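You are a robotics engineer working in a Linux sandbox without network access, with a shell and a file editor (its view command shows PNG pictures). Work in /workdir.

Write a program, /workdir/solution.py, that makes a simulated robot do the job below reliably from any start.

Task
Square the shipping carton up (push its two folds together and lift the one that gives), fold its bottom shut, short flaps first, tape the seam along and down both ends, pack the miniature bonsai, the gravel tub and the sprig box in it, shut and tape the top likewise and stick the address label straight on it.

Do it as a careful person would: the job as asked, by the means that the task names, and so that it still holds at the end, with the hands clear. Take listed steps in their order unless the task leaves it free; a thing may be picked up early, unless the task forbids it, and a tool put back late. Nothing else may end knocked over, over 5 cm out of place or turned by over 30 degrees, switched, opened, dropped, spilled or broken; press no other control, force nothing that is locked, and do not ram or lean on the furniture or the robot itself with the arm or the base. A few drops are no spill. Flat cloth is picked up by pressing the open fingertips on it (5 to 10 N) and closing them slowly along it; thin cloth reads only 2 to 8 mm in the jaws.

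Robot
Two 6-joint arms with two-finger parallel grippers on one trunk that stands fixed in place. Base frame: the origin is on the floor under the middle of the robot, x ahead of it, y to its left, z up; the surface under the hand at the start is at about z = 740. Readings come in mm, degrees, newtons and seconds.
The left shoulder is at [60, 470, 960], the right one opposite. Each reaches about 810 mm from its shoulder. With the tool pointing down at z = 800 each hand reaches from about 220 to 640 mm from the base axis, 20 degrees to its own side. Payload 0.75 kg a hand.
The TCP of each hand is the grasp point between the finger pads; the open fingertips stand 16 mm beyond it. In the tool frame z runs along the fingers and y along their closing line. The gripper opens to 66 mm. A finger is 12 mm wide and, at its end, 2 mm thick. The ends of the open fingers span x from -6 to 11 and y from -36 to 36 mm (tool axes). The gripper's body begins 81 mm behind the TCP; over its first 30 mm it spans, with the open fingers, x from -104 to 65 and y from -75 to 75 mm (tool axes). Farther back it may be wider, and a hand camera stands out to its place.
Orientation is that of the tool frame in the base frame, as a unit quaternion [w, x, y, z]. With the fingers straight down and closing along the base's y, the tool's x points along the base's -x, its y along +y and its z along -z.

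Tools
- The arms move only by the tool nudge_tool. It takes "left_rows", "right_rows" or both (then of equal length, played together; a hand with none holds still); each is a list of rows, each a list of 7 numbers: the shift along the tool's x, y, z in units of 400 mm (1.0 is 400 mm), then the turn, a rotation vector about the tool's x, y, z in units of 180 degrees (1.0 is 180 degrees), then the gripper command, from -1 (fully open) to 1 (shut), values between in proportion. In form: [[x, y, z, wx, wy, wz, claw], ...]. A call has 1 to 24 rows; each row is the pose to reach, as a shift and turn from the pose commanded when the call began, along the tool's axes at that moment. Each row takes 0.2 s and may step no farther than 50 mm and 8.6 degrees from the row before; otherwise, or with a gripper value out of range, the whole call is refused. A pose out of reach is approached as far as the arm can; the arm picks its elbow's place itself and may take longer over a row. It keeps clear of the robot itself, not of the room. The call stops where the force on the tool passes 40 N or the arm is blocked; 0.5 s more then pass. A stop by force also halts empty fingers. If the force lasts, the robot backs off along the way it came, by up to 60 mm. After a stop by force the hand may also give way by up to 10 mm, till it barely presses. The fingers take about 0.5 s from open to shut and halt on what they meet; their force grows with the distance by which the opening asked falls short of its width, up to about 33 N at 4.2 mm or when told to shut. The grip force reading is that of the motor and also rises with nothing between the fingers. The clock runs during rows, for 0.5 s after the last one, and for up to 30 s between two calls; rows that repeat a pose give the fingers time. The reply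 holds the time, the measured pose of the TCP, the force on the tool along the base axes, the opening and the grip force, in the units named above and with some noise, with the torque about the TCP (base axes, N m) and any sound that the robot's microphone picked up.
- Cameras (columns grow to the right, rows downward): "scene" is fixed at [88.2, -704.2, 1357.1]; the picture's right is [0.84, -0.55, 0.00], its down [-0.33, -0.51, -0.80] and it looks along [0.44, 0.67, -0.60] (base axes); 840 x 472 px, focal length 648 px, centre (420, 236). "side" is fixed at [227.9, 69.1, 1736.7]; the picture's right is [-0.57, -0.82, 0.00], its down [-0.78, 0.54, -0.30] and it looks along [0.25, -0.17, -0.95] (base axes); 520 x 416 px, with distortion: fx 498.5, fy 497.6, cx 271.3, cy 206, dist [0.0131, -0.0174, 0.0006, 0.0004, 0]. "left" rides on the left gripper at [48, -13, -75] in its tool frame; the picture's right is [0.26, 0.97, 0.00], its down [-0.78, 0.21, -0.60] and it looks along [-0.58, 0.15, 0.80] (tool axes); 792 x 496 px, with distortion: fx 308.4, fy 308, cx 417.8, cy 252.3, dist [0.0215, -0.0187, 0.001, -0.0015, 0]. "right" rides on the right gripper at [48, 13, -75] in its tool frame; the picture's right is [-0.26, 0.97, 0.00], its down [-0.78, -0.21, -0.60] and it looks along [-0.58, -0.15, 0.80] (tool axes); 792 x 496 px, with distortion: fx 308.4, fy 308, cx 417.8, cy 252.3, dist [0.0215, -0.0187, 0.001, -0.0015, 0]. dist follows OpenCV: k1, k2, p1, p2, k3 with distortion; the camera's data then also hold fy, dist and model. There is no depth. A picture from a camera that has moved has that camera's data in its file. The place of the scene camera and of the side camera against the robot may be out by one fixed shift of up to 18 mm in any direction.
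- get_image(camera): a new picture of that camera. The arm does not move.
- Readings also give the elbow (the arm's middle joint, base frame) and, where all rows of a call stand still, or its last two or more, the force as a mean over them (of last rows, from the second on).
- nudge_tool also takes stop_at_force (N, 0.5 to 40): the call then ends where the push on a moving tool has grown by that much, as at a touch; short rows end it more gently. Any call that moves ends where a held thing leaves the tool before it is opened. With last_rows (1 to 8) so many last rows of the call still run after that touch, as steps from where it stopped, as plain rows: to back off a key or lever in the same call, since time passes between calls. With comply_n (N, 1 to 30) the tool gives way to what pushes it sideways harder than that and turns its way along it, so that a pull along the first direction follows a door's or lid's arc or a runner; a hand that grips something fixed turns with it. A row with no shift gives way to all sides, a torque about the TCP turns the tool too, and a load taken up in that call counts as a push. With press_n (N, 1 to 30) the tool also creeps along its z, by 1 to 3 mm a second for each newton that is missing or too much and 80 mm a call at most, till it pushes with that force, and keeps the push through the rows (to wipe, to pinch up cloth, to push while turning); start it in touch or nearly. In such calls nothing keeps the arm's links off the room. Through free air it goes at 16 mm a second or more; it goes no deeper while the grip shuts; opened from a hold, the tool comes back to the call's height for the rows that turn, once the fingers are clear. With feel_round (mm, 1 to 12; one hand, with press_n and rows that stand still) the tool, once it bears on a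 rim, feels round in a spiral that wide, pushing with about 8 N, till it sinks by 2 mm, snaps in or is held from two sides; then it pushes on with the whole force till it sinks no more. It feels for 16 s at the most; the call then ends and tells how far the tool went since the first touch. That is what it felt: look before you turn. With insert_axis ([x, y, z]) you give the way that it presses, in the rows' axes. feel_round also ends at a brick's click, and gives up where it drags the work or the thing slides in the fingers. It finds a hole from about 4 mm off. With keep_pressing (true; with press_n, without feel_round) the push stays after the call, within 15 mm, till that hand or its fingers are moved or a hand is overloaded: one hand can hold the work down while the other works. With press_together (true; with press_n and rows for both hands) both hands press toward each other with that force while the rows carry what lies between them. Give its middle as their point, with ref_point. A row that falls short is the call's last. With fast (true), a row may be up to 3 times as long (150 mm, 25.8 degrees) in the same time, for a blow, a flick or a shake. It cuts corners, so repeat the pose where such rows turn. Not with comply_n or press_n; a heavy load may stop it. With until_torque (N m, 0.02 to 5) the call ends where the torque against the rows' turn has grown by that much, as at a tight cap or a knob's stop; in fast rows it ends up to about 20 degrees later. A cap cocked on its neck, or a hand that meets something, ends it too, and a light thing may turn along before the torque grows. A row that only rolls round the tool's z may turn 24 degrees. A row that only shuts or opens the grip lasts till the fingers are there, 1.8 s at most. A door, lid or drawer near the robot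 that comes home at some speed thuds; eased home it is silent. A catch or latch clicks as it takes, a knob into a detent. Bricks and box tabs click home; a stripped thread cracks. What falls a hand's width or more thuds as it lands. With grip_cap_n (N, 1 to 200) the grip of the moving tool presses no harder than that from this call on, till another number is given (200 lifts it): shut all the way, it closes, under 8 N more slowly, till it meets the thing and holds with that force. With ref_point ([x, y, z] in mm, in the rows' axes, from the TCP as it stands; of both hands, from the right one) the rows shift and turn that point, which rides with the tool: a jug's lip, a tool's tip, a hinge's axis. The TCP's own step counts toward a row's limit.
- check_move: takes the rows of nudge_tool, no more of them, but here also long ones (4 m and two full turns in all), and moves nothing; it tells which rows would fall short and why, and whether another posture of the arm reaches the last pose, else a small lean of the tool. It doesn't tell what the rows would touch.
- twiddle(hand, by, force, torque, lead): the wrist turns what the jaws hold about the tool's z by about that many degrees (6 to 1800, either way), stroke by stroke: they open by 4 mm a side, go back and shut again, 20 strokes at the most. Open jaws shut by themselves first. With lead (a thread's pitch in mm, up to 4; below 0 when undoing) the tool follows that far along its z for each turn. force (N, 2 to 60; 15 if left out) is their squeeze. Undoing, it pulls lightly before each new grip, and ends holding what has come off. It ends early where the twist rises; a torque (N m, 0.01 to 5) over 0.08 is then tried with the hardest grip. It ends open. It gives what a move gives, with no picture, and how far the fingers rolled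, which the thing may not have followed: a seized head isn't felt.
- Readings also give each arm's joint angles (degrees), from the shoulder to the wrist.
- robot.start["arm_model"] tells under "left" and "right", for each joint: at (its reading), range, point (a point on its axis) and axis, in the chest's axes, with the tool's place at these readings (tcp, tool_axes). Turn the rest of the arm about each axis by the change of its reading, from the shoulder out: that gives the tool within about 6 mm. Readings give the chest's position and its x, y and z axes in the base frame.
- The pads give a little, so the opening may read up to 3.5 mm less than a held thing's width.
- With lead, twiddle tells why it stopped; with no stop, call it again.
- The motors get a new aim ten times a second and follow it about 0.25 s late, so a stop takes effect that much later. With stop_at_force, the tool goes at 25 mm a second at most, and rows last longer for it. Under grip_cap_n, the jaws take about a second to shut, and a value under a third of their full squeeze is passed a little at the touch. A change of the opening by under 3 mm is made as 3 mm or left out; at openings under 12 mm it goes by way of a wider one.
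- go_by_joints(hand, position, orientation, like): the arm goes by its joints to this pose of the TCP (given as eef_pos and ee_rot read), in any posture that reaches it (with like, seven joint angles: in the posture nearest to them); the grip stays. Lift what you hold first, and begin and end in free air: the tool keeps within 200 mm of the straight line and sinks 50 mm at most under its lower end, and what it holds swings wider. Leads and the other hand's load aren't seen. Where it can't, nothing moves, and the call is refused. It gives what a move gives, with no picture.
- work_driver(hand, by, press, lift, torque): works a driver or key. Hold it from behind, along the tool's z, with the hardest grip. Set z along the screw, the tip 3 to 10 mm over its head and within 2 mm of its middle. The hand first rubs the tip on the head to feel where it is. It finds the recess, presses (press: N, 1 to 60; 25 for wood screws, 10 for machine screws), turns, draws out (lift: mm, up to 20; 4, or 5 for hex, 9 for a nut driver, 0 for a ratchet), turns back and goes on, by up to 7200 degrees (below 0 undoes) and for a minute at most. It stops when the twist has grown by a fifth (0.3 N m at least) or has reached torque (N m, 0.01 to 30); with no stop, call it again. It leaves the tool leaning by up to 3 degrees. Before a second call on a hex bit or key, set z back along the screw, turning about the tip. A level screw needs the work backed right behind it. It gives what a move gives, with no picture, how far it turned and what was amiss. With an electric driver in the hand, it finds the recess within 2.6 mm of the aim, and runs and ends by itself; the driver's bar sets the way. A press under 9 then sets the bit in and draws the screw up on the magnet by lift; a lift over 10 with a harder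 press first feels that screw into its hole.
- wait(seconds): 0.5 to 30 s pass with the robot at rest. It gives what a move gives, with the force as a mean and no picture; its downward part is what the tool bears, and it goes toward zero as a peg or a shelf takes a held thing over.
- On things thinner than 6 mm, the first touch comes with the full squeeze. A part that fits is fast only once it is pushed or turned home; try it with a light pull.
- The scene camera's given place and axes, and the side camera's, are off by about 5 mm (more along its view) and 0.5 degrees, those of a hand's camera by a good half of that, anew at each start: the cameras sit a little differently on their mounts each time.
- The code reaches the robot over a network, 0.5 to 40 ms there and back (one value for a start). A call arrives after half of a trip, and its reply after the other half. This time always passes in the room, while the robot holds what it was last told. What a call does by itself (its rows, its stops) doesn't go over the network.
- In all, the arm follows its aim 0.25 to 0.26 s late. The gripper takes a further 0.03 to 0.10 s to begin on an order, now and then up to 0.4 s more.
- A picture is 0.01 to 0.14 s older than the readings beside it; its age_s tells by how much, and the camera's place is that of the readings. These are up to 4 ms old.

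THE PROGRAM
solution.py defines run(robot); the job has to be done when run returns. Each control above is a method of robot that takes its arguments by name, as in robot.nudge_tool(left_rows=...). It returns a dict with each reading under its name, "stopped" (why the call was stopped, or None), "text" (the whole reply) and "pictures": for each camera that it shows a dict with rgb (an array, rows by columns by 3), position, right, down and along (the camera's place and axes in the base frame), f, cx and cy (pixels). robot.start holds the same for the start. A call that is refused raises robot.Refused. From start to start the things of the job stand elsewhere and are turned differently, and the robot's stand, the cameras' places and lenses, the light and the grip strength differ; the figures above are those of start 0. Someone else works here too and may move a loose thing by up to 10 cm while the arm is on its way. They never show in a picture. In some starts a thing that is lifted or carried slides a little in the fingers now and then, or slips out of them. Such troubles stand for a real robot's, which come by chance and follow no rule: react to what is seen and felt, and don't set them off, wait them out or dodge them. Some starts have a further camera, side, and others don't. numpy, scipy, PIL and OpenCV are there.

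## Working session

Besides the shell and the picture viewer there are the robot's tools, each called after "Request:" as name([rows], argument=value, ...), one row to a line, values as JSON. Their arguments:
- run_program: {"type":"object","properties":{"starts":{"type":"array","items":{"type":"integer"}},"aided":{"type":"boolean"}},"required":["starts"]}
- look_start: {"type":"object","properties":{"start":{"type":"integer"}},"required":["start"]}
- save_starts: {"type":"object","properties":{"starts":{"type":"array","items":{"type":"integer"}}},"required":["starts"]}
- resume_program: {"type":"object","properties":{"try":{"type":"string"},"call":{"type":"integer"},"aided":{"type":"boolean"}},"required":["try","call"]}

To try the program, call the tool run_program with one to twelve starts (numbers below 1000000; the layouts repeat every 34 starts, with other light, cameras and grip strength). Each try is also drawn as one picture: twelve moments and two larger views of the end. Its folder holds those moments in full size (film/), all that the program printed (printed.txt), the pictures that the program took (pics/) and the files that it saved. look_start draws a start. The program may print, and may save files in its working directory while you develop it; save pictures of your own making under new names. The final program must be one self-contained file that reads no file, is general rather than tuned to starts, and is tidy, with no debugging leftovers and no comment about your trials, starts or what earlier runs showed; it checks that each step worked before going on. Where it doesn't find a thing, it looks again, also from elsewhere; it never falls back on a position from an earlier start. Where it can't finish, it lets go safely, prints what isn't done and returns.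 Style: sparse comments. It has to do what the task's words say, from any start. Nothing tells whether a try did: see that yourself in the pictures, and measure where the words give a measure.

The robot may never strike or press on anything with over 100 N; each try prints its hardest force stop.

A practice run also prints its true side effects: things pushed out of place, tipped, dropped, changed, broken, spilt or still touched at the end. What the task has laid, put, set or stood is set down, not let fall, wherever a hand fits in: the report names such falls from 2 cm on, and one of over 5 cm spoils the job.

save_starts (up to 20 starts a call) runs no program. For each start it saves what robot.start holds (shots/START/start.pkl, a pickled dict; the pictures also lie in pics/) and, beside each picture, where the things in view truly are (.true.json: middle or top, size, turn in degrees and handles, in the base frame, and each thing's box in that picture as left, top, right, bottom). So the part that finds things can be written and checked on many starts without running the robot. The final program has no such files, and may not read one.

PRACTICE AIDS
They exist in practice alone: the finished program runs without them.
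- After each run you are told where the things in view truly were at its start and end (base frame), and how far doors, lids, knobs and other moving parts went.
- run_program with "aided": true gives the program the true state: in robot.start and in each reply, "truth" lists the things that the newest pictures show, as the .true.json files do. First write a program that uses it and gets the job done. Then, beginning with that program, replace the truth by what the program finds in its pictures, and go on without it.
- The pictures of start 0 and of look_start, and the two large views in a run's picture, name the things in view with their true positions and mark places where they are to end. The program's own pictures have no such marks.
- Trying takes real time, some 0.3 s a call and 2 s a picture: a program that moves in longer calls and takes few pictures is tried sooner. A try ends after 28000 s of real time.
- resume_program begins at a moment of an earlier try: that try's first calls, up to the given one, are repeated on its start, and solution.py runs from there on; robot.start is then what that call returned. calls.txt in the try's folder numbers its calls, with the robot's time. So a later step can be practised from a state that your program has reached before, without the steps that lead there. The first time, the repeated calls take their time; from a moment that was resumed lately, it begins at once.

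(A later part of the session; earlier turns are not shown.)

```bash
cd /workdir && ./out 125_start195 '.' 170 | head -60; echo; ./out 125_start201 'station|Trouble|==|splay|review|^[a-z_]+:[0-9]' 170 | head -70;  ./out 125_start201 '.' 170 | sed -n '/== 9/,$p' | head -40; ./out 125_start189 'park|take|Trouble|station|leaflet' 170
```

```text
# runs/125_start195
== 0 find the things #0
49 share 80 <447,-35,-66.4 s2.0L 0,0,0,0> |T 444,-36 y-66 t0 
57 leaflet=792,-80,-87 tape gun=451,-453,9.3 label=593,262,-111 sprig box=353,174,1.9 gravel tub=394,293,0 bonsai=600,117,0 -2,253
== 1 make room for the carton #57
60 take sprig box 355,172,1.3 |T 349,172,757 y-178 t0 0,0,24,0
63 opening 49
69 parked sprig box 300,360,23 105
72 take gravel tub 391,291,0 |T 386,292,771 y151 t0 340,0,45,0
76 opening 49
82 parked gravel tub 420,310,4 20
88 take bonsai 606,59,0 |T 599,63,783 y-109 t0 300,-35,28,0
92 opening 50
98 parked bonsai 520,380,26 105
== 2 open the carton #98
98 station <385,15,-85.0 s48.0 0,0,0,0> 69 88,10,10,10,10,10,10,10,10
98 station <465,-50,-100.0 s2.0L 0,0,0,0> 54 10,9.4,10,8.6,10
103 track 3 <450,-37,-66.2 s1.6L 0,0,0,0> 97 0.5 |T 444,-36 y-66 t0 lw2
103 shove left 0,34,-16.8 False,50,0 <480,-65,-83.0 s1.6L 0,0,0,0>
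Trouble in the step "open the carton": stopped in row 5 (left hand): the force on the tool passed its limit at 41 N (the readings are from after the stop); the commanded 
open_tube:1119 bring_flat:1076 shove:917 play:207 check:217
131 review <448,-36,-66.4 s1.9L 0,0,0,0> 93 |T 444,-36 y-66 t0 
131 station <385,15,-85.0 s48.0 0,0,0,0> 69 88,10,10,10,10,10,10,10,10
131 station <465,-50,-100.0 s1.9L 0,0,0,0> 54 10,9.4,10,8.6,10
135 track 3 <449,-37,-66.4 s2.1L 0,0,0,0> 90 0.5 |T 444,-36 y-66 t0 lw2
135 shove left 0,35,-16.8 False,50,0 <479,-65,-83.2 s2.1L 0,0,0,0>
Trouble in the step "open the carton": stopped in row 4 (left hand): the force on the tool passed its limit at 40 N (the readings are from after the stop); the commanded 
open_tube:1119 bring_flat:1076 shove:917 play:207 check:217
163 review <446,-37,-66.1 s1.9L 0,0,0,0> 80 |T 444,-36 y-66 t0 
163 station <385,15,-85.0 s48.0 0,0,0,0> 69 88,10,10,10,10,10,10,10,10
163 station <465,-50,-100.0 s1.9L 0,0,0,0> 54 10,9.4,10,8.6,10
167 track 3 <450,-37,-66.5 s2.2L 0,0,0,0> 93 0.5 |T 444,-36 y-66 t0 lw2
167 shove left 0,35,-16.9 False,50,0 <480,-65,-83.4 s2.2L 0,0,0,0>
Trouble in the step "open the carton": stopped in row 5 (left hand): the force on the tool passed its limit at 40 N (the readings are from after the stop); the commanded 
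open_tube:1119 bring_flat:1076 shove:917 play:207 check:217
195 review <447,-34,-66.3 s2.0L 0,0,0,0> 83 |T 444,-36 y-66 t0 
195 station <385,15,-85.0 s48.0 0,0,0,0> 69 88,10,10,10,10,10,10,10,10
195 station <465,-50,-100.0 s2.0L 0,0,0,0> 54 9.4,10,10,8.6,10
199 track 3 <448,-37,-66.4 s2.2L 0,0,0,0> 86 0.5 |T 444,-36 y-66 t0 lw2
199 shove left 0,35,-16.8 False,50,0 <478,-64,-83.3 s2.2L 0,0,0,0>
Trouble in the step "open the carton": stopped in row 5 (left hand): the force on the tool passed its limit at 40 N (the readings are from after the stop); the commanded 
open_tube:1119 bring_flat:1076 shove:917 play:207 check:217
227 review <448,-35,-66.3 s2.1L 0,0,0,0> 97 |T 444,-36 y-66 t0 
227 station <385,15,-85.0 s48.0 0,0,0,0> 69 88,10,10,10,10,10,10,10,10
227 station <465,-50,-100.0 s2.1L 0,0,0,0> 54 10,9.4,10,8.6,10
231 track 3 <450,-36,-66.4 s2.4L 0,0,0,0> 95 0.5 |T 444,-36 y-66 t0 lw2
231 shove left 0,35,-16.9 False,50,0 <481,-64,-83.3 s2.4L 0,0,0,0>
Trouble in the step "open the carton": stopped in row 5 (left hand): the force on the tool passed its limit at 40 N (the readings are from after the stop); the commanded 
open_tube:1119 bring_flat:1076 shove:917 play:207 check:217
Not done: open the carton, stand it up, square it, fold the bottom flaps, tape the bottom, put the tape gun back, turn the carton over, spread the top flaps, pack the ite
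end 246 400.6

# runs/125_start201
== 0 find the things #0
== 1 make room for the carton #58
== 2 open the carton #96
96 station <420,15,-85.0 s48.0 0,0,0,0> 9.7 66,10,10,10,10,10,10,10,10
96 station <480,-50,-105.0 s2.0L 0,0,0,0> 25 9.9,9.6,10,10,10
108 station <480,-50,-105.0 s1.3L 0,0,0,0> 25 9.9,9.6,10,10,10
118 station <483,-51,-105.1 s1.7L 0,0,0,0> 28 9.7,10,10,10,10
== 3 stand it up #195
195 station <420,15,-85.0 s48.0 0,0,0,0> 9.7 66,10,10,10,10,10,10,10,10
== 4 square it #211
211 station <420,15,-85.0 s48.0 0,0,0,0> 9.7 66,10,10,10,10,10,10,10,10
== 5 fold the bottom flaps #236
305 station <435,-165,-50.0 s90.0 85,85,0,41> 1.1 -1.5,2,10,10,4.6,10
== 6 tape the bottom #327
Trouble in the step "tape the bottom": the carton has slid out of reach
tape:1482
380 review <437,-153,-44.7 s87.5 89,90,51,51> 94 |T 442,-152 y-45 t90 kb50 fb51 ft2 lb89 lw87 rb89
380 station <435,-165,-50.0 s90.0 89,90,51,51> 1.1 -1.5,2,10,10,4.6,10
== 7 put the tape gun back #592
== 8 turn the carton over #602
602 station <435,100,-85.0 s90.0B 0,0,-20,-20> 22 10,9,8.4,9.1,10,8.8,10,10,10,10,10
602 station <430,-40,-95.0 s90.0B 0,0,0,0> 16.9 8.8,9,10,9
== 9 spread the top flaps #635
635 station <435,100,-85.0 s90.0B 0,0,-20,-20> 22 10,9,8.4,9.1,10,8.8,10,10,10,10,10
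665 splayed l:1.6,0.2,0.9 r:-0.6,-1.3,-1.6 |T 441,99 y-85 t90 kt-45 ft-44 lt-1 lw87
Trouble in the step "spread the top flaps": the long flaps do not stay out
splay:1395
704 review <434,98,-85.2 s92.7B 0,-0.3,-21,-19.5> 93 |T 439,99 y-85 t90 kt-22 ft-20 lt-1 lw87
704 station <435,100,-85.0 s90.0B 0,0,-20,-20> 22 10,9,8.4,9.1,10,8.8,10,10,10,10,10
724 splayed l:1.7,0.2,-0.7 r:-2,0.8,-1.2 |T 440,102 y-85 t90 kt-46 ft-45 lt-1 lw87
Trouble in the step "spread the top flaps": the long flaps do not stay out
splay:1395
762 review <435,100,-85.5 s92.9B -0.3,-0.4,-24,-24> 93 |T 440,102 y-85 t90 kt-24 ft-24 lt-1 lw87
762 station <435,100,-85.0 s90.0B 0,0,-20,-20> 22 10,9,8.4,9.1,10,8.8,10,10,10,10,10
786 splayed l:1.2,0.6,-1.3 r:-1.3,0.3,-2 |T 440,102 y-85 t90 kt-46 ft-45 lt-1 lw87
Trouble in the step "spread the top flaps": the long flaps do not stay out
splay:1395
824 review <435,100,-85.5 s92.9B 0,-0.2,-24,-24> 94 |T 440,102 y-85 t90 kt-25 ft-24 lt-1 lw87
824 station <435,100,-85.0 s90.0B 0,0,-20,-20> 22 10,9,8.4,9.1,10,8.8,10,10,10,10,10
848 splayed l:0.5,0.8,-0.6 r:-2.4,0.5,-1.6 |T 440,102 y-85 t90 kt-46 ft-45 lt-1 lw87
Trouble in the step "spread the top flaps": the long flaps do not stay out
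splay:1395
886 review <435,101,-85.4 s92.9B -0.2,-0.3,-25,-24> 93 |T 440,102 y-85 t90 kt-25 ft-24 lt-1 lw87
886 station <435,100,-85.0 s90.0B 0,0,-20,-20> 22 10,9,8.4,9.1,10,8.8,10,10,10,10,10
911 splayed l:1.3,1,-0.5 r:-2.5,0.6,-1.8 |T 440,102 y-85 t90 kt-46 ft-45 lt-1 lw87
Trouble in the step "spread the top flaps": the long flaps do not stay out
splay:1395
== 9 spread the top flaps #635
635 station <435,100,-85.0 s90.0B 0,0,-20,-20> 22 10,9,8.4,9.1,10,8.8,10,10,10,10,10
650 track 3 <430,-32,-96.6 s92.5B 0,0,0,0> 97 1.3 |T 434,-34 y-96 t90 ft1 lt-1 lw88
661 pinch 2.4,2.4
665 splayed l:1.6,0.2,0.9 r:-0.6,-1.3,-1.6 |T 441,99 y-85 t90 kt-45 ft-44 lt-1 lw87
678 track 3 <434,99,-85.1 s92.5B 0,0,4.8,-19.4> 93 1.5 |T 439,99 y-85 t90 kt-22 ft-20 lt-1 lw87
680 track 4 <435,97,-85.1 s92.9B 0,0,4.9,-19.2> 93 0.9 |T 439,99 y-85 t90 kt-22 ft-20 lt-1 lw87
682 track 5 <434,98,-85.3 s93.0B 0,0,5,-19.3> 94 0.6 |T 439,99 y-85 t90 kt-22 ft-20 lt-1 lw87
Trouble in the step "spread the top flaps": the long flaps do not stay out
splay:1395
704 review <434,98,-85.2 s92.7B 0,-0.3,-21,-19.5> 93 |T 439,99 y-85 t90 kt-22 ft-20 lt-1 lw87
704 station <435,100,-85.0 s90.0B 0,0,-20,-20> 22 10,9,8.4,9.1,10,8.8,10,10,10,10,10
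715 track 3 <434,98,-85.2 s91.9B 0,-0.3,-21,-19.5> 92 0.8 |T 439,99 y-85 t90 kt-22 ft-20 lt-1 lw87
720 pinch 2.4,2.4
724 splayed l:1.7,0.2,-0.7 r:-2,0.8,-1.2 |T 440,102 y-85 t90 kt-46 ft-45 lt-1 lw87
737 track 3 <437,106,-85.8 s93.4B 0,-0.3,4.9,-23> 99 2 |T 440,102 y-85 t90 kt-24 ft-24 lt-1 lw87
739 track 4 <436,100,-85.6 s92.6B 0,-0.3,5.8,-24> 97 0.7 |T 440,102 y-85 t90 kt-24 ft-24 lt-1 lw87
741 track 5 <435,100,-85.5 s92.5B 0,-0.3,6.3,-24> 95 0.5 |T 440,102 y-85 t90 kt-24 ft-24 lt-1 lw87
Trouble in the step "spread the top flaps": the long flaps do not stay out
splay:1395
762 review <435,100,-85.5 s92.9B -0.3,-0.4,-24,-24> 93 |T 440,102 y-85 t90 kt-24 ft-24 lt-1 lw87
762 station <435,100,-85.0 s90.0B 0,0,-20,-20> 22 10,9,8.4,9.1,10,8.8,10,10,10,10,10
773 track 3 <435,100,-85.4 s92.1B -0.3,-0.4,-24,-24> 90 1.2 |T 440,102 y-85 t90 kt-24 ft-24 lt-1 lw87
782 pinch 2.4,2.4
786 splayed l:1.2,0.6,-1.3 r:-1.3,0.3,-2 |T 440,102 y-85 t90 kt-46 ft-45 lt-1 lw87
799 track 3 <437,105,-85.6 s92.9B -0.3,-0.4,5,-24> 99 2 |T 440,102 y-85 t90 kt-25 ft-24 lt-1 lw87
801 track 4 <436,100,-85.5 s92.3B -0.3,-0.4,6.4,-25> 98 0.7 |T 440,102 y-85 t90 kt-25 ft-24 lt-1 lw87
803 track 5 <436,100,-85.6 s92.5B -0.3,-0.4,9.6,-25> 96 0.5 |T 440,102 y-85 t90 kt-25 ft-24 lt-1 lw87
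Trouble in the step "spread the top flaps": the long flaps do not stay out
splay:1395
824 review <435,100,-85.5 s92.9B 0,-0.2,-24,-24> 94 |T 440,102 y-85 t90 kt-25 ft-24 lt-1 lw87
824 station <435,100,-85.0 s90.0B 0,0,-20,-20> 22 10,9,8.4,9.1,10,8.8,10,10,10,10,10
835 track 3 <436,101,-85.4 s92.2B 0,-0.2,-24,-24> 91 1.2 |T 440,102 y-85 t90 kt-25 ft-24 lt-1 lw87
844 pinch 2.4,2.6
848 splayed l:0.5,0.8,-0.6 r:-2.4,0.5,-1.6 |T 440,102 y-85 t90 kt-46 ft-45 lt-1 lw87
861 track 3 <436,106,-85.6 s93.0B 0,-0.2,5,-24> 99 2 |T 440,102 y-85 t90 kt-25 ft-24 lt-1 lw87
863 track 4 <435,100,-85.5 s92.4B 0,-0.2,6.3,-25> 97 0.7 |T 440,102 y-85 t90 kt-25 ft-24 lt-1 lw87
865 track 5 <435,100,-85.4 s92.4B 0,-0.2,9.7,-25> 95 0.5 |T 440,102 y-85 t90 kt-25 ft-24 lt-1 lw87
Trouble in the step "spread the top flaps": the long flaps do not stay out
splay:1395
# runs/125_start189
56 leaflet=769,-220,-98 tape gun=439,-500,7.3 label=599,126,-84 sprig box=314,46,4.6 gravel tub=347,209,0 bonsai=412,74,0 0,254
60 take sprig box 314,49,4.6 |T 312,47,757 y-175 t0 0,0,24,0
71 parked sprig box 310,320,33 105
74 take gravel tub 344,212,0 |T 343,211,771 y-37 t0 320,0,45,0
83 parked gravel tub 440,310,19.5 20
86 take bonsai 411,74,0 |T 410,76,783 y73 t0 320,0,28,0
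95 parked bonsai 550,310,30 20
95 station <385,15,-85.0 s48.0 0,0,0,0> 67 76,10,10,10,10,10,10,10,10
95 station <465,-50,-100.0 s2.0L 0,0,0,0> 23 9.4,10,10,8.6,10
107 station <465,-50,-100.0 s2.1L 0,0,0,0> 23 9.4,10,10,8.6,10
122 station <465,-50,-100.0 s2.4L 0,0,0,0> 23 8.6,10,10,9.4,10
135 station <469,-48,-100.0 s2.0L 0,0,0,0> 22 9.2,10,10,10,8.9
205 station <385,15,-85.0 s48.0 0,0,0,0> 67 76,10,10,10,10,10,10,10,10
235 station <385,15,-85.0 s48.0 0,0,0,0> 67 76,10,10,10,10,10,10,10,10
335 station <380,-175,-50.0 s90.0 87,85,0,42> 38 7.7,10,9.5,10,4.6,10
557 station <360,100,-100.0 s90.0B 0,0,-20,-20> 37 10,10,10,10,10,10,10,10,10,10,10
557 station <385,5,-95.0 s90.0B 0,0,0,0> 64 4.6,10,10,10
589 station <360,100,-100.0 s90.0B 0,0,-20,-20> 37 10,10,10,10,10,10,10,10,10,10,10
626 take sprig box 307,321,33 |T 306,321,757 y-147 t0 0,0,36,20
653 take gravel tub 441,311,0 |T 440,310,771 y-17 t0 340,21,58,0
682 take bonsai 551,312,0 |T 550,311,783 y103 t0 340,2,34,0
790 station <380,-175,-50.0 s90.0B 86,85,-20,38> 50 5.3,6.6,10,10,10,10
```

```bash
cd /workdir && cat src/a_kin.py | sed -n '1,200p'
```

```text
"""Builds, packs, tapes and labels a shipping carton with two arms. Millimetres, degrees and newtons throughout."""
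import re
from contextlib import suppress
from copy import copy
from functools import partial
from itertools import product, takewhile

import cv2
import numpy as np
from scipy.spatial.transform import Rotation

HANDS=('left','right')
SIDE={'left':-1,'right':1}
OTHER={'left':'right','right':'left'}
TABLE=740.
UP=np.array([0,0,1.])
Q_LOW=np.array([-175,-104,2,-175,-105,-175.])
Q_HIGH=np.array([175,70,155,175,126,175.])
STIFFNESS=np.array([72,160,136,100,60,20.])
FLANGE_TO_TOOL=np.array([[0,0,1.],[0,1,0],[-1,0,0]])
WRIST=199.6
TIP=16.
norm=np.linalg.norm

class Trouble(Exception):
    """A step did not go as planned."""

#: Geometry and kinematics
def sin(deg): return np.sin(np.radians(deg))
def cos(deg): return np.cos(np.radians(deg))
def rx(deg): c,s=cos(deg),sin(deg); return np.array([[1,0,0],[0,c,-s],[0,s,c]])
def ry(deg): c,s=cos(deg),sin(deg); return np.array([[c,0,s],[0,1,0],[-s,0,c]])
def rz(deg): c,s=cos(deg),sin(deg); return np.array([[c,-s,0],[s,c,0],[0,0,1]])
def spin(vector): return Rotation.from_rotvec(vector,degrees=True).as_matrix()
def spin_of(R): return Rotation.from_matrix(R).as_rotvec(degrees=True)
def wrap(deg,period=360): return (deg+period/2)%period-period/2
def unit(v): return np.asarray(v,float)/norm(v,axis=-1,keepdims=True)
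def level(head): return np.array([cos(head),sin(head),0.])
def bearing(v): return np.degrees(np.arctan2(v[1],v[0]))
def cross(a,b): return a[...,[1,2,0]]*b[...,[2,0,1]]-a[...,[2,0,1]]*b[...,[1,2,0]]
def frame(z,y):
    z=unit(z); y=unit(y-z*(y@z))
    return np.stack([cross(y,z),y,z],1)
def orient(head,down,roll=0.):
    """Tool orientation; at roll 0 the fingers close level and the camera is underneath."""
    return rz(head)@ry(down)@FLANGE_TO_TOOL@rz(roll)
def by_tip(point,R): return point-R[:,2]*TIP,R
def shoulder(hand): return np.array([60,-470.*SIDE[hand],960])
def chain(hand,q):
    """TCP, tool axes, and a point on and the direction of each joint axis."""
    s=SIDE[hand]; base=shoulder(hand); waist=rz(s*q[0]); upper=waist@ry(q[1]); fore=upper@ry(q[2]-90)
    elbow=base+upper@[60,0,300]; wrist=elbow+fore[:,0]*300; flange=fore@rx(s*q[3])@ry(q[4])
    axes=np.array([s*UP,upper[:,1],upper[:,1],s*fore[:,0],flange[:,1],s*flange[:,0]])
    return wrist+flange[:,0]*WRIST,flange@rx(s*q[5])@FLANGE_TO_TOOL,np.array([base,base,elbow,wrist,wrist,wrist]),axes
def fk(hand,q): return chain(hand,q)[:2]
def mounted(hand,error,p,R): M=spin(error[3:]); return shoulder(hand)+M@(p-shoulder(hand))+error[:3],M@R
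def chains(hand,Q):
    """Elbows, wrists, TCPs and tool axes of many postures at once."""
    s=SIDE[hand]
    def about(axis,deg): return Rotation.from_rotvec(deg[:,None]*np.eye(3)[axis],degrees=True).as_matrix()
    upper=about(2,s*Q[:,0])@about(1,Q[:,1]); fore=upper@about(1,Q[:,2]-90)
    elbow=shoulder(hand)+upper@[60,0,300]; wrist=elbow+fore[...,0]*300
    flange=fore@about(0,s*Q[:,3])@about(1,Q[:,4])@about(0,s*Q[:,5])
    return elbow,wrist,wrist+flange[...,0]*WRIST,flange@FLANGE_TO_TOOL
def ik(hand,p,R,near=None):
    s=SIDE[hand]; wrist=p-R[:,2]*WRIST-shoulder(hand); r=np.hypot(*wrist[:2]); span=norm(wrist); upper=np.hypot(60,300)
    if not 60<span<upper+299: return None
    lean=np.arctan2(r,wrist[2])-np.arccos((upper**2+span**2-300**2)/(2*upper*span))
    pitch=np.degrees(np.arctan2(upper*np.cos(lean)-wrist[2],r-upper*np.sin(lean)))
    q2=np.degrees(lean-np.arctan2(60,300)); M=(rz(bearing(wrist))@ry(pitch)).T@R@FLANGE_TO_TOOL.T
    hand_angles=np.degrees([s*np.arctan2(M[1,0],-M[2,0]),np.arccos(np.clip(M[0,0],-1,1)),s*np.arctan2(M[0,1],M[0,2])])
    q=np.array([s*bearing(wrist),q2,pitch-q2+90,*hand_angles])
    if near is None: return q
    options=np.array([q,flipped(q)]); options[:,3::2]=near[3::2]+wrap(options[:,3::2]-near[3::2])
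    return options[np.abs(options-near).sum(1).argmin()]
def flipped(q): return np.array([*q[:3],wrap(q[3]+180),-q[4],wrap(q[5]+180)])
def jacobian(hand,q):
    p,_,points,axes=chain(hand,q)
    return np.vstack([cross(axes,p-points).T/1000,axes.T])
def slack(hand,q):
    """How far each joint sags under the arm's weight, and how far friction makes it trail."""
    p,_,points,axes=chain(hand,q); base,elbow,wrist=points[1:4]; load=np.zeros(6)
    for mass,centre,n in((.8,base+.68*(elbow-base),2),(.75,elbow+.6*(wrist-elbow),3),(.95,(wrist+p)/2,6)):
        load[:n]+=(cross(centre-points[:n],-UP*mass*.00981)*axes[:n]).sum(1)
    return load*[0,.135,.15,.3,.15,0],np.array([.21,.2+.05*abs(load[1]),.42,.1,.1,.22])
def hand_balls(hand,gap):
    """Spheres (x, y, z, radius) that cover the gripper, in tool axes."""
    fingers=[(0,s*(gap/2+y),z,r) for s in(-1,1) for y,z,r in((1,12,6),(4,0,11),(8,-18,17),(12,-40,24),(12,-62,26))]
    rail=[(x,y,-85,18) for x in(-17,17) for y in(-60,-30,0,30,60)]+[(-15,y,-113,16) for y in(-60,60)]
    body=[(-5,0,-115,42),(0,0,-160,42),(0,0,-200,45),(-90,0,-113,35),(-55,0,-110,25),(50,13*SIDE[hand],-85,25)]
    return np.array(fingers+rail+body,float)
def arm_balls(hand,Q,gap,load=()):
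    elbow,wrist,p,R=chains(hand,np.atleast_2d(Q)); balls=np.vstack([hand_balls(hand,gap),*load]); t=np.linspace(0,.85,5)[:,None]
    centres=[p[:,None]+balls[:,:3]@R.transpose(0,2,1),elbow[:,None]+(wrist-elbow)[:,None]*t,shoulder(hand)+(elbow-shoulder(hand))[:,None]*t[2:]]
    return np.concatenate(centres,1),np.r_[balls[:,3],[40]*5,[50]*3]
def spare(hand,Q,margin=0.):
    """Least room to the joint limits, the wrist's singularity, full stretch and the robot's trunk."""
    Q=np.atleast_2d(Q); centres,radii=arm_balls(hand,Q,66); stretch=norm(chains(hand,Q)[1]-shoulder(hand),axis=1).max()
    trunk=(np.maximum(centres[...,0]-174,centres[...,2]-846)-radii).min()+3-margin
    lean=np.abs(Q[:,4:5])*np.c_[cos(Q[:,3]),sin(Q[:,3])]; bend=norm(np.linspace(lean,np.vstack([lean[1:],lean[-1]]),6),axis=-1)
    return min((Q-Q_LOW).min(),(Q_HIGH-Q).min(),bend.min()-10,(592-stretch)*.7,trunk)
def postures(hand,path,margin=0.):
    """The better of the two wrist branches along a path of poses: its spare room and joint angles."""
    Q=[ik(hand,p,R) for p,R,*_ in path]
    if any(q is None for q in Q): return -99,None
    Q=np.unwrap(Q,period=360,axis=0); other=(Q-Q[0])*[1,1,1,1,-1,1]+flipped(Q[0])
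    return max(((spare(hand,x,margin),x) for x in(Q,other)),key=lambda option:min(option[0],20)+3*(option[1][0,4]>0))
def block(origin,head,*spans):
    """An obstacle made of boxes, each given by its least and greatest corner."""
    low,high=np.array(spans,float).transpose(1,0,2)
    return np.array(origin,float),rz(head),(low+high)/2,(high-low)/2
def block_gap(thing,points):
    origin,R,centres,halves=thing; beyond=np.abs(((points-origin)@R)[...,None,:]-centres)-halves
    return (norm(np.maximum(beyond,0),axis=-1)+np.minimum(beyond.max(-1),0)).min(-1)
```

```bash
cd /workdir && cat src/b_rig.py
```

```text
#: Moving the soft arms
class Arm:
    """One arm: what it was told, what it should reach, and the errors of its joints, its camera and its stand."""
    def __init__(self,hand,reading):
        self.hand=hand; self.error=np.zeros(18); self.gap=66.; self.margin=0.; self.taken_at=None
        self.update(reading); self.forget(); self.hold(None); camera=reading['pictures'][hand]; p,R=self.read
        self.lens=(R.T@(np.array(camera['position'])-p),R.T@camera_axes(camera))
    def update(self,reading):
        w,x,y,z=reading[self.hand+'_ee_rot']
        self.read=(np.array(reading[self.hand+'_eef_pos'],float),Rotation.from_quat([x,y,z,w]).as_matrix())
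        self.angles=self.refined(np.delete(reading[self.hand+'_joint angles'],2),*self.read)
        self.opening=reading[self.hand+'_opening']; self.force=np.array(reading[self.hand+'_force'],float)
    def refined(self,q,p,R):
        """Joint readings sharpened by the finer reading of the tool's pose."""
        rough,axes=fk(self.hand,q); J=jacobian(self.hand,q); J[:3]*=5
        error=np.r_[(p-rough)/200,np.radians(spin_of(R@axes.T))]
        return q+np.degrees(np.linalg.solve(J.T@J+.01*np.eye(6),J.T@error))
    def forget(self):
        self.told=self.read; self.lost=True; self.goal=None; self.bias=np.zeros(6); self.way=np.zeros(6); self.exert()
    def hold(self,name,*load): self.held,self.load,self.width=name,load,self.opening if name else 0
    def exert(self,force=(0,0,0),torque=(0,0,0)): self.wrench=np.r_[force,torque].astype(float)
    @property
    def q(self): return self.angles+self.error[:6]
    @property
    def pose(self): return mounted(self.hand,self.error[12:],*fk(self.hand,self.q))
    @property
    def aim(self): return self.goal or self.pose
    @property
    def miss(self): return self.pose[0]-self.aim[0]
    def distance(self,points):
        (centres,),radii=arm_balls(self.hand,self.q,self.gap,self.load); squares=(points**2).sum(-1)[...,None]-2*points@centres.T+(centres**2).sum(-1)
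        return (np.sqrt(np.maximum(squares,0))-radii).min(-1)
    def give(self,direction):
        """Millimetres that the tool yields for each newton along a direction."""
        lever=direction@jacobian(self.hand,self.q)[:3]
        return 1000*(lever*lever/STIFFNESS).sum()
    def solved(self,p,R,near): return ik(self.hand,*mounted(self.hand,-self.error[12:],p,R),near)
    def reaches(self,pose):
        q=self.solved(*pose[:2],self.q)
        return q is not None and abs(q[4])>=8 and (q>Q_LOW).all() and (q<Q_HIGH).all()
    def line(self,p,R=None,gap=None,step=40.):
        p0,R0=self.aim; turn=np.zeros(3) if R is None else spin_of(R0.T@R)
        n=int(max(1,np.ceil(norm(p-p0)/step),np.ceil(norm(turn)/7)))
        return [(p0+(p-p0)*k/n,R0@spin(turn*k/n),gap) for k in range(1,n+1)]
    def toward(self,p,R=None,step=40.): return list(takewhile(self.reaches,self.line(p,R,step=step))) or[self.aim]
    def commands(self,path):
        """Poses to ask for so that the tool truly follows the path and exerts its wrench."""
        q=moved=self.q; out=[]
        for p,R,*gap in path:
            q=self.solved(p,R,q)
            if q is None or abs(q[4])<6 or (q<Q_LOW-6).any() or (q>Q_HIGH+6).any(): raise Trouble(f'the {self.hand} hand cannot reach {np.round(p)}')
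            sag,friction=slack(self.hand,q); going=np.abs(q-moved)>.06
            self.way=np.where(going,np.sign(q-moved),self.way*.7); moved=np.where(going,q,moved)
            strain=np.degrees(jacobian(self.hand,q).T@self.wrench/STIFFNESS)
            asked=np.clip(q-self.error[:6]-sag+friction*self.way+self.bias+strain,Q_LOW+.3,Q_HIGH-.3)
            out.append((*fk(self.hand,asked),gap[0] if gap else None))
        self.goal=tuple(path[-1][:2])
        return out

class Rig:
    """Both arms, the cameras and the things that the arms must keep clear of."""
    def __init__(self,robot):
        self.robot=robot; self.arms={hand:Arm(hand,robot.start) for hand in HANDS}
        self.things={}; self.places={}; self.packed=[]; self.astray=set(); self.carton=self.gun=self.gun_home=None; self.turning=self.label_laid=False; self.label_turn=0; self.edge=self.ground=None; self.heard=''; self.scene_error=np.zeros(6); self.tints={}
    def __getitem__(self,hand): return self.arms[hand]
    def call(self,control,**arguments):
        try: reply=getattr(self.robot,control)(**arguments)
        except self.robot.Refused as refusal: raise Trouble(f'{control} was refused: {refusal}')
        for arm in self.arms.values(): arm.update(reply)
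        self.heard+=' '+(reply.get('heard') or '')
        return reply
    def wait(self,seconds): self.call('wait',seconds=seconds)
    def play(self,paths,**options):
        """Runs a path of (position, orientation, finger gap) for one hand or both together."""
        n=max(map(len,paths.values())); asked={h:self[h].commands(path+path[-1:]*(n-len(path))) for h,path in paths.items()}
        rows={h:[] for h in paths}; last={h:self[h].told for h in paths}
        for k in range(n):
            steps={h:(asked[h][k][0]-last[h][0],spin_of(last[h][1].T@asked[h][k][1])) for h in paths}
            m=int(max(max(norm(shift)/49,norm(turn)/8.4) for shift,turn in steps.values()))+1
            for h,(shift,turn) in steps.items():
                rows[h]+=[(last[h][0]+shift*j/m,last[h][1]@spin(turn*j/m),asked[h][k][2]) for j in range(1,m+1)]; last[h]=asked[h][k]
        n=len(rows[h])
        for batch in np.array_split(np.arange(n),(n+23)//24):
            arguments={}
            for h in paths:
                arm=self[h]; p0,R0=arm.told; arguments[h+'_rows']=[]
                for p,R,gap in(rows[h][k] for k in batch):
                    arm.gap=arm.gap if gap is None else gap
                    row=(*((p-p0)@R0/400),*(spin_of(R0.T@R)/180),np.clip(1-arm.gap/33,-1,1))
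                    arguments[h+'_rows'].append([float(value) for value in row])
                arm.told=(p,R)
            self.check(self.call('nudge_tool',**arguments,**options),paths)
    def check(self,reply,moved):
        """Raises Trouble if a move was stopped or fell well short, or if a hand has lost what it held."""
        shortfalls=[float(mm)+2*float(turn) for mm,turn in re.findall(r'short by ([\d.]+) mm and ([\d.]+)',reply['text'])]
        short=max(shortfalls,default=99*('out of reach' in reply['text'])); why=reply['stopped'] or 'a pose was out of reach'*(short>8)
        for hand,arm in self.arms.items():
            if why and(hand in moved or hand in why): arm.forget()
            elif short and hand in moved: arm.lost=True
            if why and hand in moved and "robot's body" in reply['text']: arm.margin+=min(short,20)+4
            if hand in why and 'left the tool' in why or arm.opening<arm.width-12: why=why or f'the {arm.held} has slipped out'; self.lose(hand)
        if why: raise Trouble(why)
    def lose(self,hand):
        """Notes that a thing has slipped out of a hand, and about where."""
        arm=self[hand]
        if arm.held in self.places and arm.held not in self.things:
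            p,R=arm.pose; self.places[arm.held]=np.r_[(p+R@np.vstack(arm.load)[:,:3].mean(0))[:2],self.places[arm.held][2]]
        arm.hold(None); arm.gap=66.
    def move(self,hand,p,R=None,gap=None,step=40.): self.play({hand:self[hand].line(p,R,gap,step)})
    def shift(self,hand,by,gap=None,step=40.): self.move(hand,self[hand].aim[0]+by,None,gap,step)
    def move_both(self,poses,step=40.): self.play({h:self[h].line(*pose,step=step) for h,pose in poses.items()})
    def withdraw(self,step=25.,**shifts):
        """Takes the push off hands and shifts them, each as far as it can go."""
        for hand in shifts: self[hand].exert()
        self.play({h:self[h].toward(self[h].aim[0]+by,step=step) for h,by in shifts.items()})
    def grip(self,hands,gap,rows=4,force=200): self.play({h:[(*self[h].aim,gap)]*rows for h in hands},grip_cap_n=force)
    def settle(self,*hands,tolerance=1.,tries=4,most=1.5):
        """Trims the joints' aim until the tools stand where they should."""
        for _ in range(tries):
            off=[self[h] for h in hands if norm(self[h].miss)>tolerance]
            if not off: break
            for arm in off: arm.bias=np.clip(arm.bias+.85*(arm.solved(*arm.aim,arm.q)-arm.q),-most,most)
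            self.play({arm.hand:[arm.aim] for arm in off})
    def hop(self,hand,q):
        """Goes by the joints, which also makes the commanded pose known again."""
        arm=self[hand]; asked=np.clip(q-arm.error[:6]-slack(hand,q)[0],Q_LOW+.3,Q_HIGH-.3); p,R=fk(hand,asked); x,y,z,w=Rotation.from_matrix(R).as_quat().tolist()
        self.call('go_by_joints',hand=hand,position=p.tolist(),orientation=[w,x,y,z],like=np.insert(asked,2,0).tolist())
        arm.told=(p,R); arm.goal=mounted(hand,arm.error[12:],*fk(hand,q)); arm.lost=False
    def clearance(self,hand,Q,gap=None,skip=(),alone=False):
        """Distance from the arm to the table, the trunk, the known things and the other arm, for each posture."""
        arm=self[hand]; centres,radii=arm_balls(hand,Q,arm.gap if gap is None else gap,arm.load)
        gaps=[block_gap(thing,centres) for name,thing in self.things.items() if name not in skip]
        gaps.append(np.maximum(centres[...,0]-174,centres[...,2]-846)+8+30*alone)
        gaps.append(np.maximum(norm(centres[...,:2]-shoulder(hand)[:2],axis=-1)-105,centres[...,2]-1020)+999*(np.arange(len(radii))>=len(radii)-8))
        if 'table' not in skip: gaps.append(centres[...,2]-TABLE)
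        if not alone: gaps.append(self[OTHER[hand]].distance(centres)-10)
        return (np.min(gaps,0)-radii).min(1)
    def rate(self,hand,path,gap=0,skip=('carton','table'),enough=15):
        """How comfortably a hand can follow a path; below zero it cannot."""
        room,Q=postures(hand,path,self[hand].margin)
        return room if Q is None else min(room,self.clearance(hand,Q,gap,skip,True).min(),enough)
    def route(self,hand,start,end,gap,room=25.):
        """A way through joint space, found with two random trees."""
        ends=self.clearance(hand,np.array([start,end]),gap)-3; rng=np.random.default_rng(1)
        def span(a,b): return norm((a-b)*[8,8,6,3,4,1.5],axis=-1)
        def free(a,b):
            Q=np.linspace(a,b,int(span(a,b)/22)+2); needed=np.minimum(ends[0]+room/250*span(Q,start),ends[1]+room/250*span(Q,end))
            return (self.clearance(hand,Q,gap)>=np.minimum(room,needed)).all()
        if free(start,end): return [start,end]
        low=[-60,-80,22,-170,min(16,start[4],end[4]),-170]; trees=([[start]],[[end]])
        for k in range(1500):
            scatter=rng.normal(size=6)*[8,12,12,20,15,20]*rng.uniform(.3,1.5+k/200)
            q=np.clip(start+(end-start)*rng.choice([0,1,rng.random()])+scatter,low,Q_HIGH-8); joined=[]
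            for tree in trees:
                branch=min(tree,key=lambda way:span(way[-1],q))
                if free(branch[-1],q): tree.append(branch+[q]); joined.append(branch)
            if len(joined)==2: break
        else:
            if room>8: return self.route(hand,start,end,gap,room-20)
            raise Trouble(f'there is no free way for the {hand} hand')
        way=joined[0]+[q]+joined[1][::-1]
        for _ in range(25):
            i,j=sorted(rng.choice(len(way)-1,2,replace=False)); a,b=(way[n]+(way[n+1]-way[n])*rng.random() for n in(i,j))
            if free(a,b): way=way[:i+1]+[a,b]+way[j+1:]
        return way
    def travel(self,hand,pose,gap=None,then=()):
        """Goes round all known things to a pose, in the posture that suits the path which follows."""
        arm=self[hand]; Q=postures(hand,[pose,*then])[1]; gap=None if arm.held else gap
        if Q is None or spare(hand,Q,-12)<-4: raise Trouble(f'the {hand} hand cannot reach {np.round(pose[0])}')
        if arm.lost: self.hop(hand,arm.q)
        way=self.route(hand,arm.q,Q[0],max(arm.gap,gap or 0)); Q=np.vstack([np.linspace(a,b,30) for a,b in zip(way,way[1:])])
        p,R=chains(hand,Q)[2:]; turns=np.degrees(Rotation.from_matrix(R[:-1].transpose(0,2,1)@R[1:]).magnitude())
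        cost=np.r_[0,np.cumsum(np.max([norm(np.diff(p,axis=0),axis=1)/40,turns/7.2,np.abs(np.diff(Q,axis=0)).max(1)/11],0)+1e-9)]
        marks=np.linspace(0,cost[-1],int(cost[-1])+2)[1:]; rows=[]; side=np.sign(arm.q[4]); arm.bias=np.zeros(6); arm.exert()
        for q in np.stack([np.interp(marks,cost,joint) for joint in Q.T],1):
            if q[4]*side>=9: rows.append((*fk(hand,q),gap)); continue
            if rows: self.play({hand:rows})
            self.hop(hand,q); rows=[]; side=np.sign(q[4])*(abs(q[4])>=9)
        self.play({hand:rows or [(*pose[:2],gap)]})
    def look(self,*cameras): return [View(self,name,self.robot.get_image(camera=name)['pictures'][name]) for name in cameras]
```

```bash
cd /workdir && cat src/e_plan.py; cat src/f_clear.py
```

```text
#: Choosing where and how to work
ENOUGH=10.
class Move:
    """A hand's part in a step: its path for a state of the carton, the styles to choose from, its finger gap, the things it may touch and how many of its first poses must stay off the carton."""
    def __init__(self,hand,path,styles=((),),gap=0,skip=(),outside=0): self.hand,self.path,self.styles,self.gap,self.skip,self.outside=hand,path,styles,gap,skip,outside
    def rate(self,rig,carton,style):
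        path=self.path(carton,style); balls=hand_balls(self.hand,self.gap); room=rig.rate(self.hand,path,self.gap,('carton','table',*self.skip))
        if room<-20 or not self.outside: return room
        return min(room,(block_gap(carton.block(),np.array([p+balls[:,:3]@R.T for p,R,*_ in path[:self.outside]]))-balls[:,3]).min())
    def best(self,rig,carton,enough=ENOUGH):
        """The rating of the first style whose path is comfortable, or else of the best one, and that style."""
        best=(-np.inf,None)
        for style in self.styles:
            best=max(best,(min(self.rate(rig,carton,style),enough),style),key=lambda option:option[0])
            if best[0]>=enough: break
        return best
def can_make(rig,moves,carton=None,least=-3): return all(move.best(rig,carton or rig.carton)[0]>least for move in moves)
def room_for(rig,carton):
    points=np.vstack([carton.marks()[0][1]@rz(carton.head).T+spot((carton.x,carton.y)),corners(carton.parts())])
    return min(block_gap(thing,points).min()-10 for name,thing in rig.things.items() if name!='carton')
def footing(rig,carton):
    """Room between the carton and other things, or between its base and the table's edge."""
    if carton.lying: base,overhang=corners(carton.parts()),85
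    else: base,overhang=np.array([middle+along*length*t for middle,_,along,length,_ in map(carton.wall,FLAPS) for t in(-.14,.14)]),12*carton.closed_below
    return min(room_for(rig,carton),(base[:,0]-np.polyval(rig.edge,base[:,1])).min()+overhang)
class Sweep:
    """The room that the carton itself needs while it changes its shape."""
    def __init__(self,*changes): self.changes=changes
    def best(self,rig,carton): return min(room_for(rig,carton.but(**change)) for change in self.changes),None
def station(rig,moves,like,xs,ys,heads,attainable=lambda carton:True):
    """The place for the carton, near the given one, from which the hands make their moves most comfortably."""
    def cost(carton): return np.hypot(carton.x-like.x,carton.y-like.y)/40+abs(carton.head-like.head)/8+5*(carton is not like)
    best=(-75,None); moves=list(moves)
    for carton in sorted([like,*(like.but(x=x,y=y,head=head) for x,y,head in product(xs,ys,heads))],key=cost):
        if ENOUGH-cost(carton)<=best[0]: break
        score=min(ENOUGH,footing(rig,carton))-cost(carton)
        for k,move in enumerate(moves):
            if score<=best[0]: break
            rating=move.best(rig,carton)[0]; score=min(score,min(rating,3*rating)-cost(carton))
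            if score<=best[0]: moves.insert(0,moves.pop(k))
        if score>best[0] and (carton is like or attainable(carton)): best=(score,carton)
    if best[1] is None: raise Trouble('there is no room for the carton')
    DBG('station',best[1],footing(rig,best[1]),[move.best(rig,best[1])[0] for move in moves])
    return best[1]
def apart(a,b): return np.hypot(a.x-b.x,a.y-b.y)+3*abs(a.head-b.head)
def go(rig,hand,path,gap,first=True):
    """Travels to the start of a path. The first hand to do so sends the other away if that is in the way."""
    Q=postures(hand,path)[1]; other=rig[OTHER[hand]]
    if first and Q is not None and not other.held:
        centres,radii=arm_balls(hand,Q[0],gap,rig[hand].load)
        if (other.distance(centres)-radii).min()<30: rest(rig,other.hand)
    rig.travel(hand,path[0],gap,path[1:])
def approach(rig,*moves):
    """Brings the hands to the start of their moves and looks again. Returns the carton and each move's style."""
    for attempt in range(5):
        before=rig.carton; styles=[move.best(rig,before)[1] for move in moves]
        for move,style in zip(moves,styles): go(rig,move.hand,move.path(before,style),move.gap,move is moves[0])
        rig.settle(*(move.hand for move in moves),tolerance=2.5,tries=1)
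        try: track(rig,(),place=3,shear=2)
        except Trouble:
            if attempt<2: track(rig); continue
        if apart(before,rig.carton)<30: return rig.carton,*styles
    raise Trouble('the carton does not stay in one place')
def close_in(rig,hand,name,plan,path_of,gap):
    """Brings a hand before a thing and looks again until it is seen to stay there. Returns its place and what plan made of it."""
    confirmed=False
    for _ in range(5):
        place=rig.places[name]; planned=plan(place); go(rig,hand,path_of(place,planned),gap); rig.settle(hand,tolerance=2,tries=1)
        seen=locate(rig,rig.look(hand,'scene'),name,place)
        if norm(rig.places[name]-place)<15 and(seen or confirmed): return rig.places[name],planned
        confirmed=not seen and norm(find(rig,name,(hand,))-place)<8
    raise Trouble(f'the {name} does not stay in one place')
def above(pose,height): return pose[0]+UP*height,*pose[1:]

#: Making room
PACKING={'sprig box':(0,36,20),'gravel tub':(21,58,0),'bonsai':(2,34,0)}
CARRYING={'sprig box':24,'gravel tub':45,'bonsai':28}
GYRATION=100.
ROLLED={'gravel tub on its side':14,'bonsai on its side':-15}
def grasp_pose(place,style,back=0.):
    turn,lean,height,offset=style; head=place[2]+turn; R=orient(head,90+lean)
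    return spot(place,height)+level(head)*offset-R[:,2]*back,R
def grasp_styles(hand,name,place,packing=False):
    """Ways to take an item (turn, lean, height, offset), the most natural first."""
    natural=bearing(spot(place)-shoulder(hand))-place[2]
    item=KIND[name]; turns=sorted((0,180) if item=='sprig box' else range(0,360,20),key=lambda turn:abs(wrap(turn-natural)))
    ways=[(lean,CARRYING[item],offset) for offset in((0,24,-24) if item=='sprig box' else(0,)) for lean in(0,-20,20,-35,35,-48,42)]
    return [(turn,*way) for way in([PACKING[item]] if packing else ways) for turn in turns]
def grasp_move(hand,name,place,packing=False): return Move(hand,lambda _,style:[grasp_pose(place,style,back) for back in(95,0)],grasp_styles(hand,name,place,packing),66,(name,),2)
def parking_line(rig): return min(310,rig.ground[:,1].max()-30)
def best_grasp(rig,hand,name,place,beside=None):
    """How well an item can be taken now, or later with the open carton standing that far beside the parking line."""
    return grasp_move(hand,name,place,bool(beside)).best(rig,Carton(375,parking_line(rig)-beside,-90,closed_below=True).but(front=-20,back=-20) if beside else rig.carton)[0]
def carrying(place,goal,style,lift):
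    n=int(max(norm((goal-place)[:2])/35,abs(goal[2]-place[2])/7))+2
    return [above(grasp_pose(place+(goal-place)*t,style),lift) for t in np.linspace(0,1,n)]
def take(rig,hand,name,plan):
    """Takes hold of an item. plan gives the style, and whatever goes with it, for the item's place; that is returned."""
    rig.astray.add(KIND[name]); place,planned=close_in(rig,hand,name,plan,lambda place,planned:[grasp_pose(place,planned[0],back) for back in(95,0)],66); style=planned[0]
    DBG('take',name,place,TRUE(KIND[name]),style); rig.move(hand,*grasp_pose(place,style,60)); rig.move(hand,*grasp_pose(place,style),step=15); rig.settle(hand,tolerance=1.5)
    rig.grip([hand],0,6,10); DBG('opening',rig[hand].opening)
    if not -12<rig[hand].opening-2*THINGS[name].bounds[0][1][1]<6: rig.grip([hand],66); raise Trouble(f'the {name} was missed')
    del rig.things[name]; rig[hand].hold(name,(0,0,25,45)); rig[hand].exert(UP); rig[hand].taken_at=rig[hand].aim
    return planned
def set_down(rig,hand,pose):
    rig.move(hand,*above(pose,4),step=15); rig[hand].exert()
    if rig[hand].miss[2]<7: rig.move(hand,*above(pose,-2))
    if rig[hand].miss[2]>22: raise Trouble(f'the {rig[hand].held} does not go down')
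    rig.grip([hand],66); rig.astray.discard(KIND[rig[hand].held]); rig[hand].hold(None)
def put_back(rig,hand):
    name,pose=rig[hand].held,rig[hand].taken_at
    rig.travel(hand,above(pose,110),None,[pose]); set_down(rig,hand,pose); note(rig,name,rig.places[name]); rig.withdraw(**{hand:-pose[1][:,2]*95})
def standing_up(rig,hand,name,place):
    """A leaning grasp of an item on its side, the rating of that plan, and the pose, leaning the other way, that stands it up."""
    options=[]
    for (turn,lean,after),way,heading in product(((180,-50,40),(0,40,-50)),(0,25,-25),(0,30,-30,60,-60,90,-90,135,-135,180)):
        style=(turn,lean,26,ROLLED[name]*cos(turn)); goal=place+np.r_[level(place[2])[:2]*way,heading]; upright=(turn,after,CARRYING[KIND[name]],0)
        rating=min(rig.rate(hand,[grasp_pose(*at,back) for back in(95,0)],66,(name,'table'),6) for at in((place,style),(goal,upright)))
        options.append((style,rating,grasp_pose(goal,upright)))
    return max(options,key=lambda option:option[1])
def stand_item(rig,name):
    """Stands an item up that has fallen over."""
    hand=max(HANDS,key=lambda hand:standing_up(rig,hand,name,rig.places[name])[1]); arm=rig[hand]
    _,_,arm.taken_at=take(rig,hand,name,partial(standing_up,rig,hand,name))
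    arm.held=KIND[name]; rig.places[arm.held]=np.r_[arm.taken_at[0][:2],0]; rig.shift(hand,UP*50,step=20); put_back(rig,hand)
def supposing(rig,name,place=(0,0,0)):
    """The scene as it would be with an item in another place, or gone."""
    other=copy(rig); other.things,other.places=dict(rig.things),dict(rig.places); note(other,name,place)
    return other
def readiness(rig,name): return min(0,best_grasp(rig,'left',name,rig.places[name],290)-3)
def parking(rig,hand,name,place):
    """The style of grasp, a good place out of the way and the height for carrying an item there. The right hand only passes items on."""
    others=[thing for other,thing in rig.things.items() if other!=name]; length,width,_=THINGS[name].bounds[0][1]; skip=(name,'table')
    def room(points): return np.min([block_gap(thing,points) for thing in others],0)
    line=parking_line(rig) if hand=='left' else 70; points=rig.ground[(room(rig.ground+UP*9)>width+12)&(rig.ground[:,1]>=line-120)]
    cost=norm(points-spot(place),axis=1)+6*np.maximum(80-room(points+UP*9),0)+5*np.maximum(line-points[:,1],0)*(hand=='left')+400*(points[:,1]<line-70)
    least=min(5,best_grasp(rig,hand,name,place)); move=grasp_move(hand,name,place); points=points[np.argsort(cost)]; footprint=patch(-length,length,-width,width,9,12)
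    styles=[style for style in move.styles if move.rate(rig,rig.carton,style)>=least]; near=(0,30,-30,60,-60)
    spared={other:readiness(supposing(rig,name),other) for other in items_out(rig) if other!=name and rig.places[other][1]>line-120}
    usual=product((245,290),[7],points[:120],near,[styles[:3]]); unusual=product([290],[4],points[::3],(*near,90,-90),[styles[:10]])
    for beside,enough,point,turn,styles in(*usual,*unusual):
        swing=bearing(point-shoulder(hand))-bearing(spot(place)-shoulder(hand)); goal=np.array([*point[:2],place[2]+swing+turn])
        if room(footprint@rz(goal[2]).T+point).min()<8 or best_grasp(rig,'left',name,goal,beside*(hand=='left'))<enough: continue
        if any(readiness(supposing(rig,name,goal),other)<at_best for other,at_best in spared.items()): continue
        lift=20 if room(np.linspace(spot(place,20),point+UP*20,20))[2:].min()>=np.hypot(length,width) else 105
        for style in styles:
            if rig.rate(hand,carrying(place,goal,style,lift)[::3]+[grasp_pose(goal,style,back) for back in(0,95)],66,skip)>=least-2: return style,goal,lift
    raise Trouble(f'there is no place for the {name}')
def next_to_park(rig,names):
    """The hand and the item to move now: one of those named, or a neighbour that hems it in."""
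    def ease(job): return min(1,best_grasp(rig,*job,rig.places[job[1]]))
    jobs=list(product(HANDS,names)); most=max(map(ease,jobs))
    if most<-2:
        gain={name:max(best_grasp(supposing(rig,name),*job,rig.places[job[1]]) for job in jobs)-most for name in items_out(rig)}
        jobs+=[(hand,name) for name in sorted(gain,key=gain.get,reverse=True) for hand in HANDS if gain[name]>2]
    for hand,name in sorted(jobs,key=ease,reverse=True):
        with suppress(Trouble):
            if ease((hand,name))>-12 and parking(rig,hand,name,rig.places[name]): return hand,name
    raise Trouble(f'there is no way to move the {names[0]} aside')
def make_room(rig):
    """Moves the items to the left, the largest first, away from where the carton is worked on."""
    parked=[]
    for _ in range(8):
        items=sorted(items_out(rig),key=lambda name:(KIND[name]!='sprig box',-rig.places[name][1]))
        names=[name for name in items if name not in parked and rig.places[name][1]<parking_line(rig)-15 or readiness(rig,name)<0]
        if not names: return
        hand,name=next_to_park(rig,names)
        style,goal,lift=take(rig,hand,name,partial(parking,rig,hand,name))
        path=carrying(rig.places[name],goal,style,lift); rig.move(hand,*path[0],step=20); rig.play({hand:path}); set_down(rig,hand,grasp_pose(goal,style))
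        note(rig,name,goal); rig.move(hand,*grasp_pose(goal,style,95),step=25); parked+=[name]*(hand=='left'); DBG('parked',name,goal,lift)
    raise Trouble('the items are still in the way')
def shoved(carton,side,length,turn,t=1.):
    """The flat carton part way through a push along one of its axes."""
    head=carton.head+turn*t; x,y,_=carton.at(75,0,0)+level(carton.head+side+turn*t/2)*length*t-level(head)*75
    return carton.but(x=x,y=y,head=head)
def shoving(carton,side,length,turn,style):
    """Open fingertips push an edge, as far off its middle as the turn calls for, or press on top and drag."""
    on_top,*angles=style
    def pose(t,back=0.):
        now=shoved(carton,side,length,turn,t); head=now.head+side; depth=(136 if side%180 else 188)+back
        if on_top: return by_tip(now.at(75,0,12+back),orient(now.head+105,*angles))
        return by_tip(now.at(75,0,4.5)-level(head)*depth-level(head+90)*GYRATION**2*np.radians(turn)/length,orient(head,*angles))
    return [above(pose(0,14),55),pose(0,14),*(pose(t) for t in np.linspace(0,1,int(length/12)+3)),pose(1,14),above(pose(1,14),55)]
def shove_plans(carton,goal):
    """Sequences of one or two pushes (side, length, turn) that bring the flat carton to its goal, best first."""
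    way=goal.at(75,0,0)-carton.at(75,0,0); wanted=goal.head-carton.head; plans=[]
    for side,corner,share in product((0,90,180,270),(90,-90),(1,.5,0)):
        sides,turns=(side,side+corner),(wanted*share,wanted*(1-share)); state=carton; plan=[]
        lengths=np.linalg.solve(np.array([level(carton.head+sides[k]+(turns[0]+wanted*k)/2)[:2] for k in(0,1)]).T,way[:2])
        for push,length,turn in zip(sides,lengths,turns):
            plan=plan+[(push,max(length,8,GYRATION**2*np.radians(abs(turn))/(135 if push%180 else 85)),turn)]; state=shoved(state,*plan[-1])
            if apart(state,goal)<min(16,apart(carton,goal)-6): plans.append((apart(state,goal)+8*len(plan),plan))
    return [plan for _,plan in sorted(plans)]
def shover(rig,carton,push,may_drag):
    """The move for a push, if a hand can make it and the carton meets nothing on its way."""
    if min(footing(rig,shoved(carton,*push,t)) for t in(.3,.6,1))<min(0,footing(rig,carton)): return None
    ways=product((False,True) if may_drag and abs(push[2])<4 else(False,),HANDS[::-1])
    moves=(Move(hand,lambda carton,style:shoving(carton,*push,style)[::2],list(product((on_top,),(80,65,95,50,110),(0,180))),66) for on_top,hand in ways)
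    return next((move for move in moves if move.best(rig,carton)[0]>=2),None)
def first_push(rig,may_drag,goal):
    """The first push of a feasible way to the goal, and its move."""
    for push,*later in shove_plans(rig.carton,goal):
        move=shover(rig,rig.carton,push,may_drag)
        if move and(not later or shover(rig,shoved(rig.carton,*push),later[0],may_drag)): return push,move
def shove(rig,push,move):
    hand=move.hand; carton,style=approach(rig,move); path=shoving(carton,*push,style); DBG('shove',hand,push,style,shoved(carton,*push))
    rig.move(hand,*path[1],step=25); rig.settle(hand,tolerance=2); rig[hand].exert(-UP*7*style[0])
    rig.play({hand:rig[hand].line(*path[2],step=5)+path[3:-2]}); rig.settle(hand,tolerance=2,tries=2); rig[hand].exert()
    rig.play({hand:path[-2:]}); expect(rig,shoved(carton,*push)); track(rig,(hand,))
```

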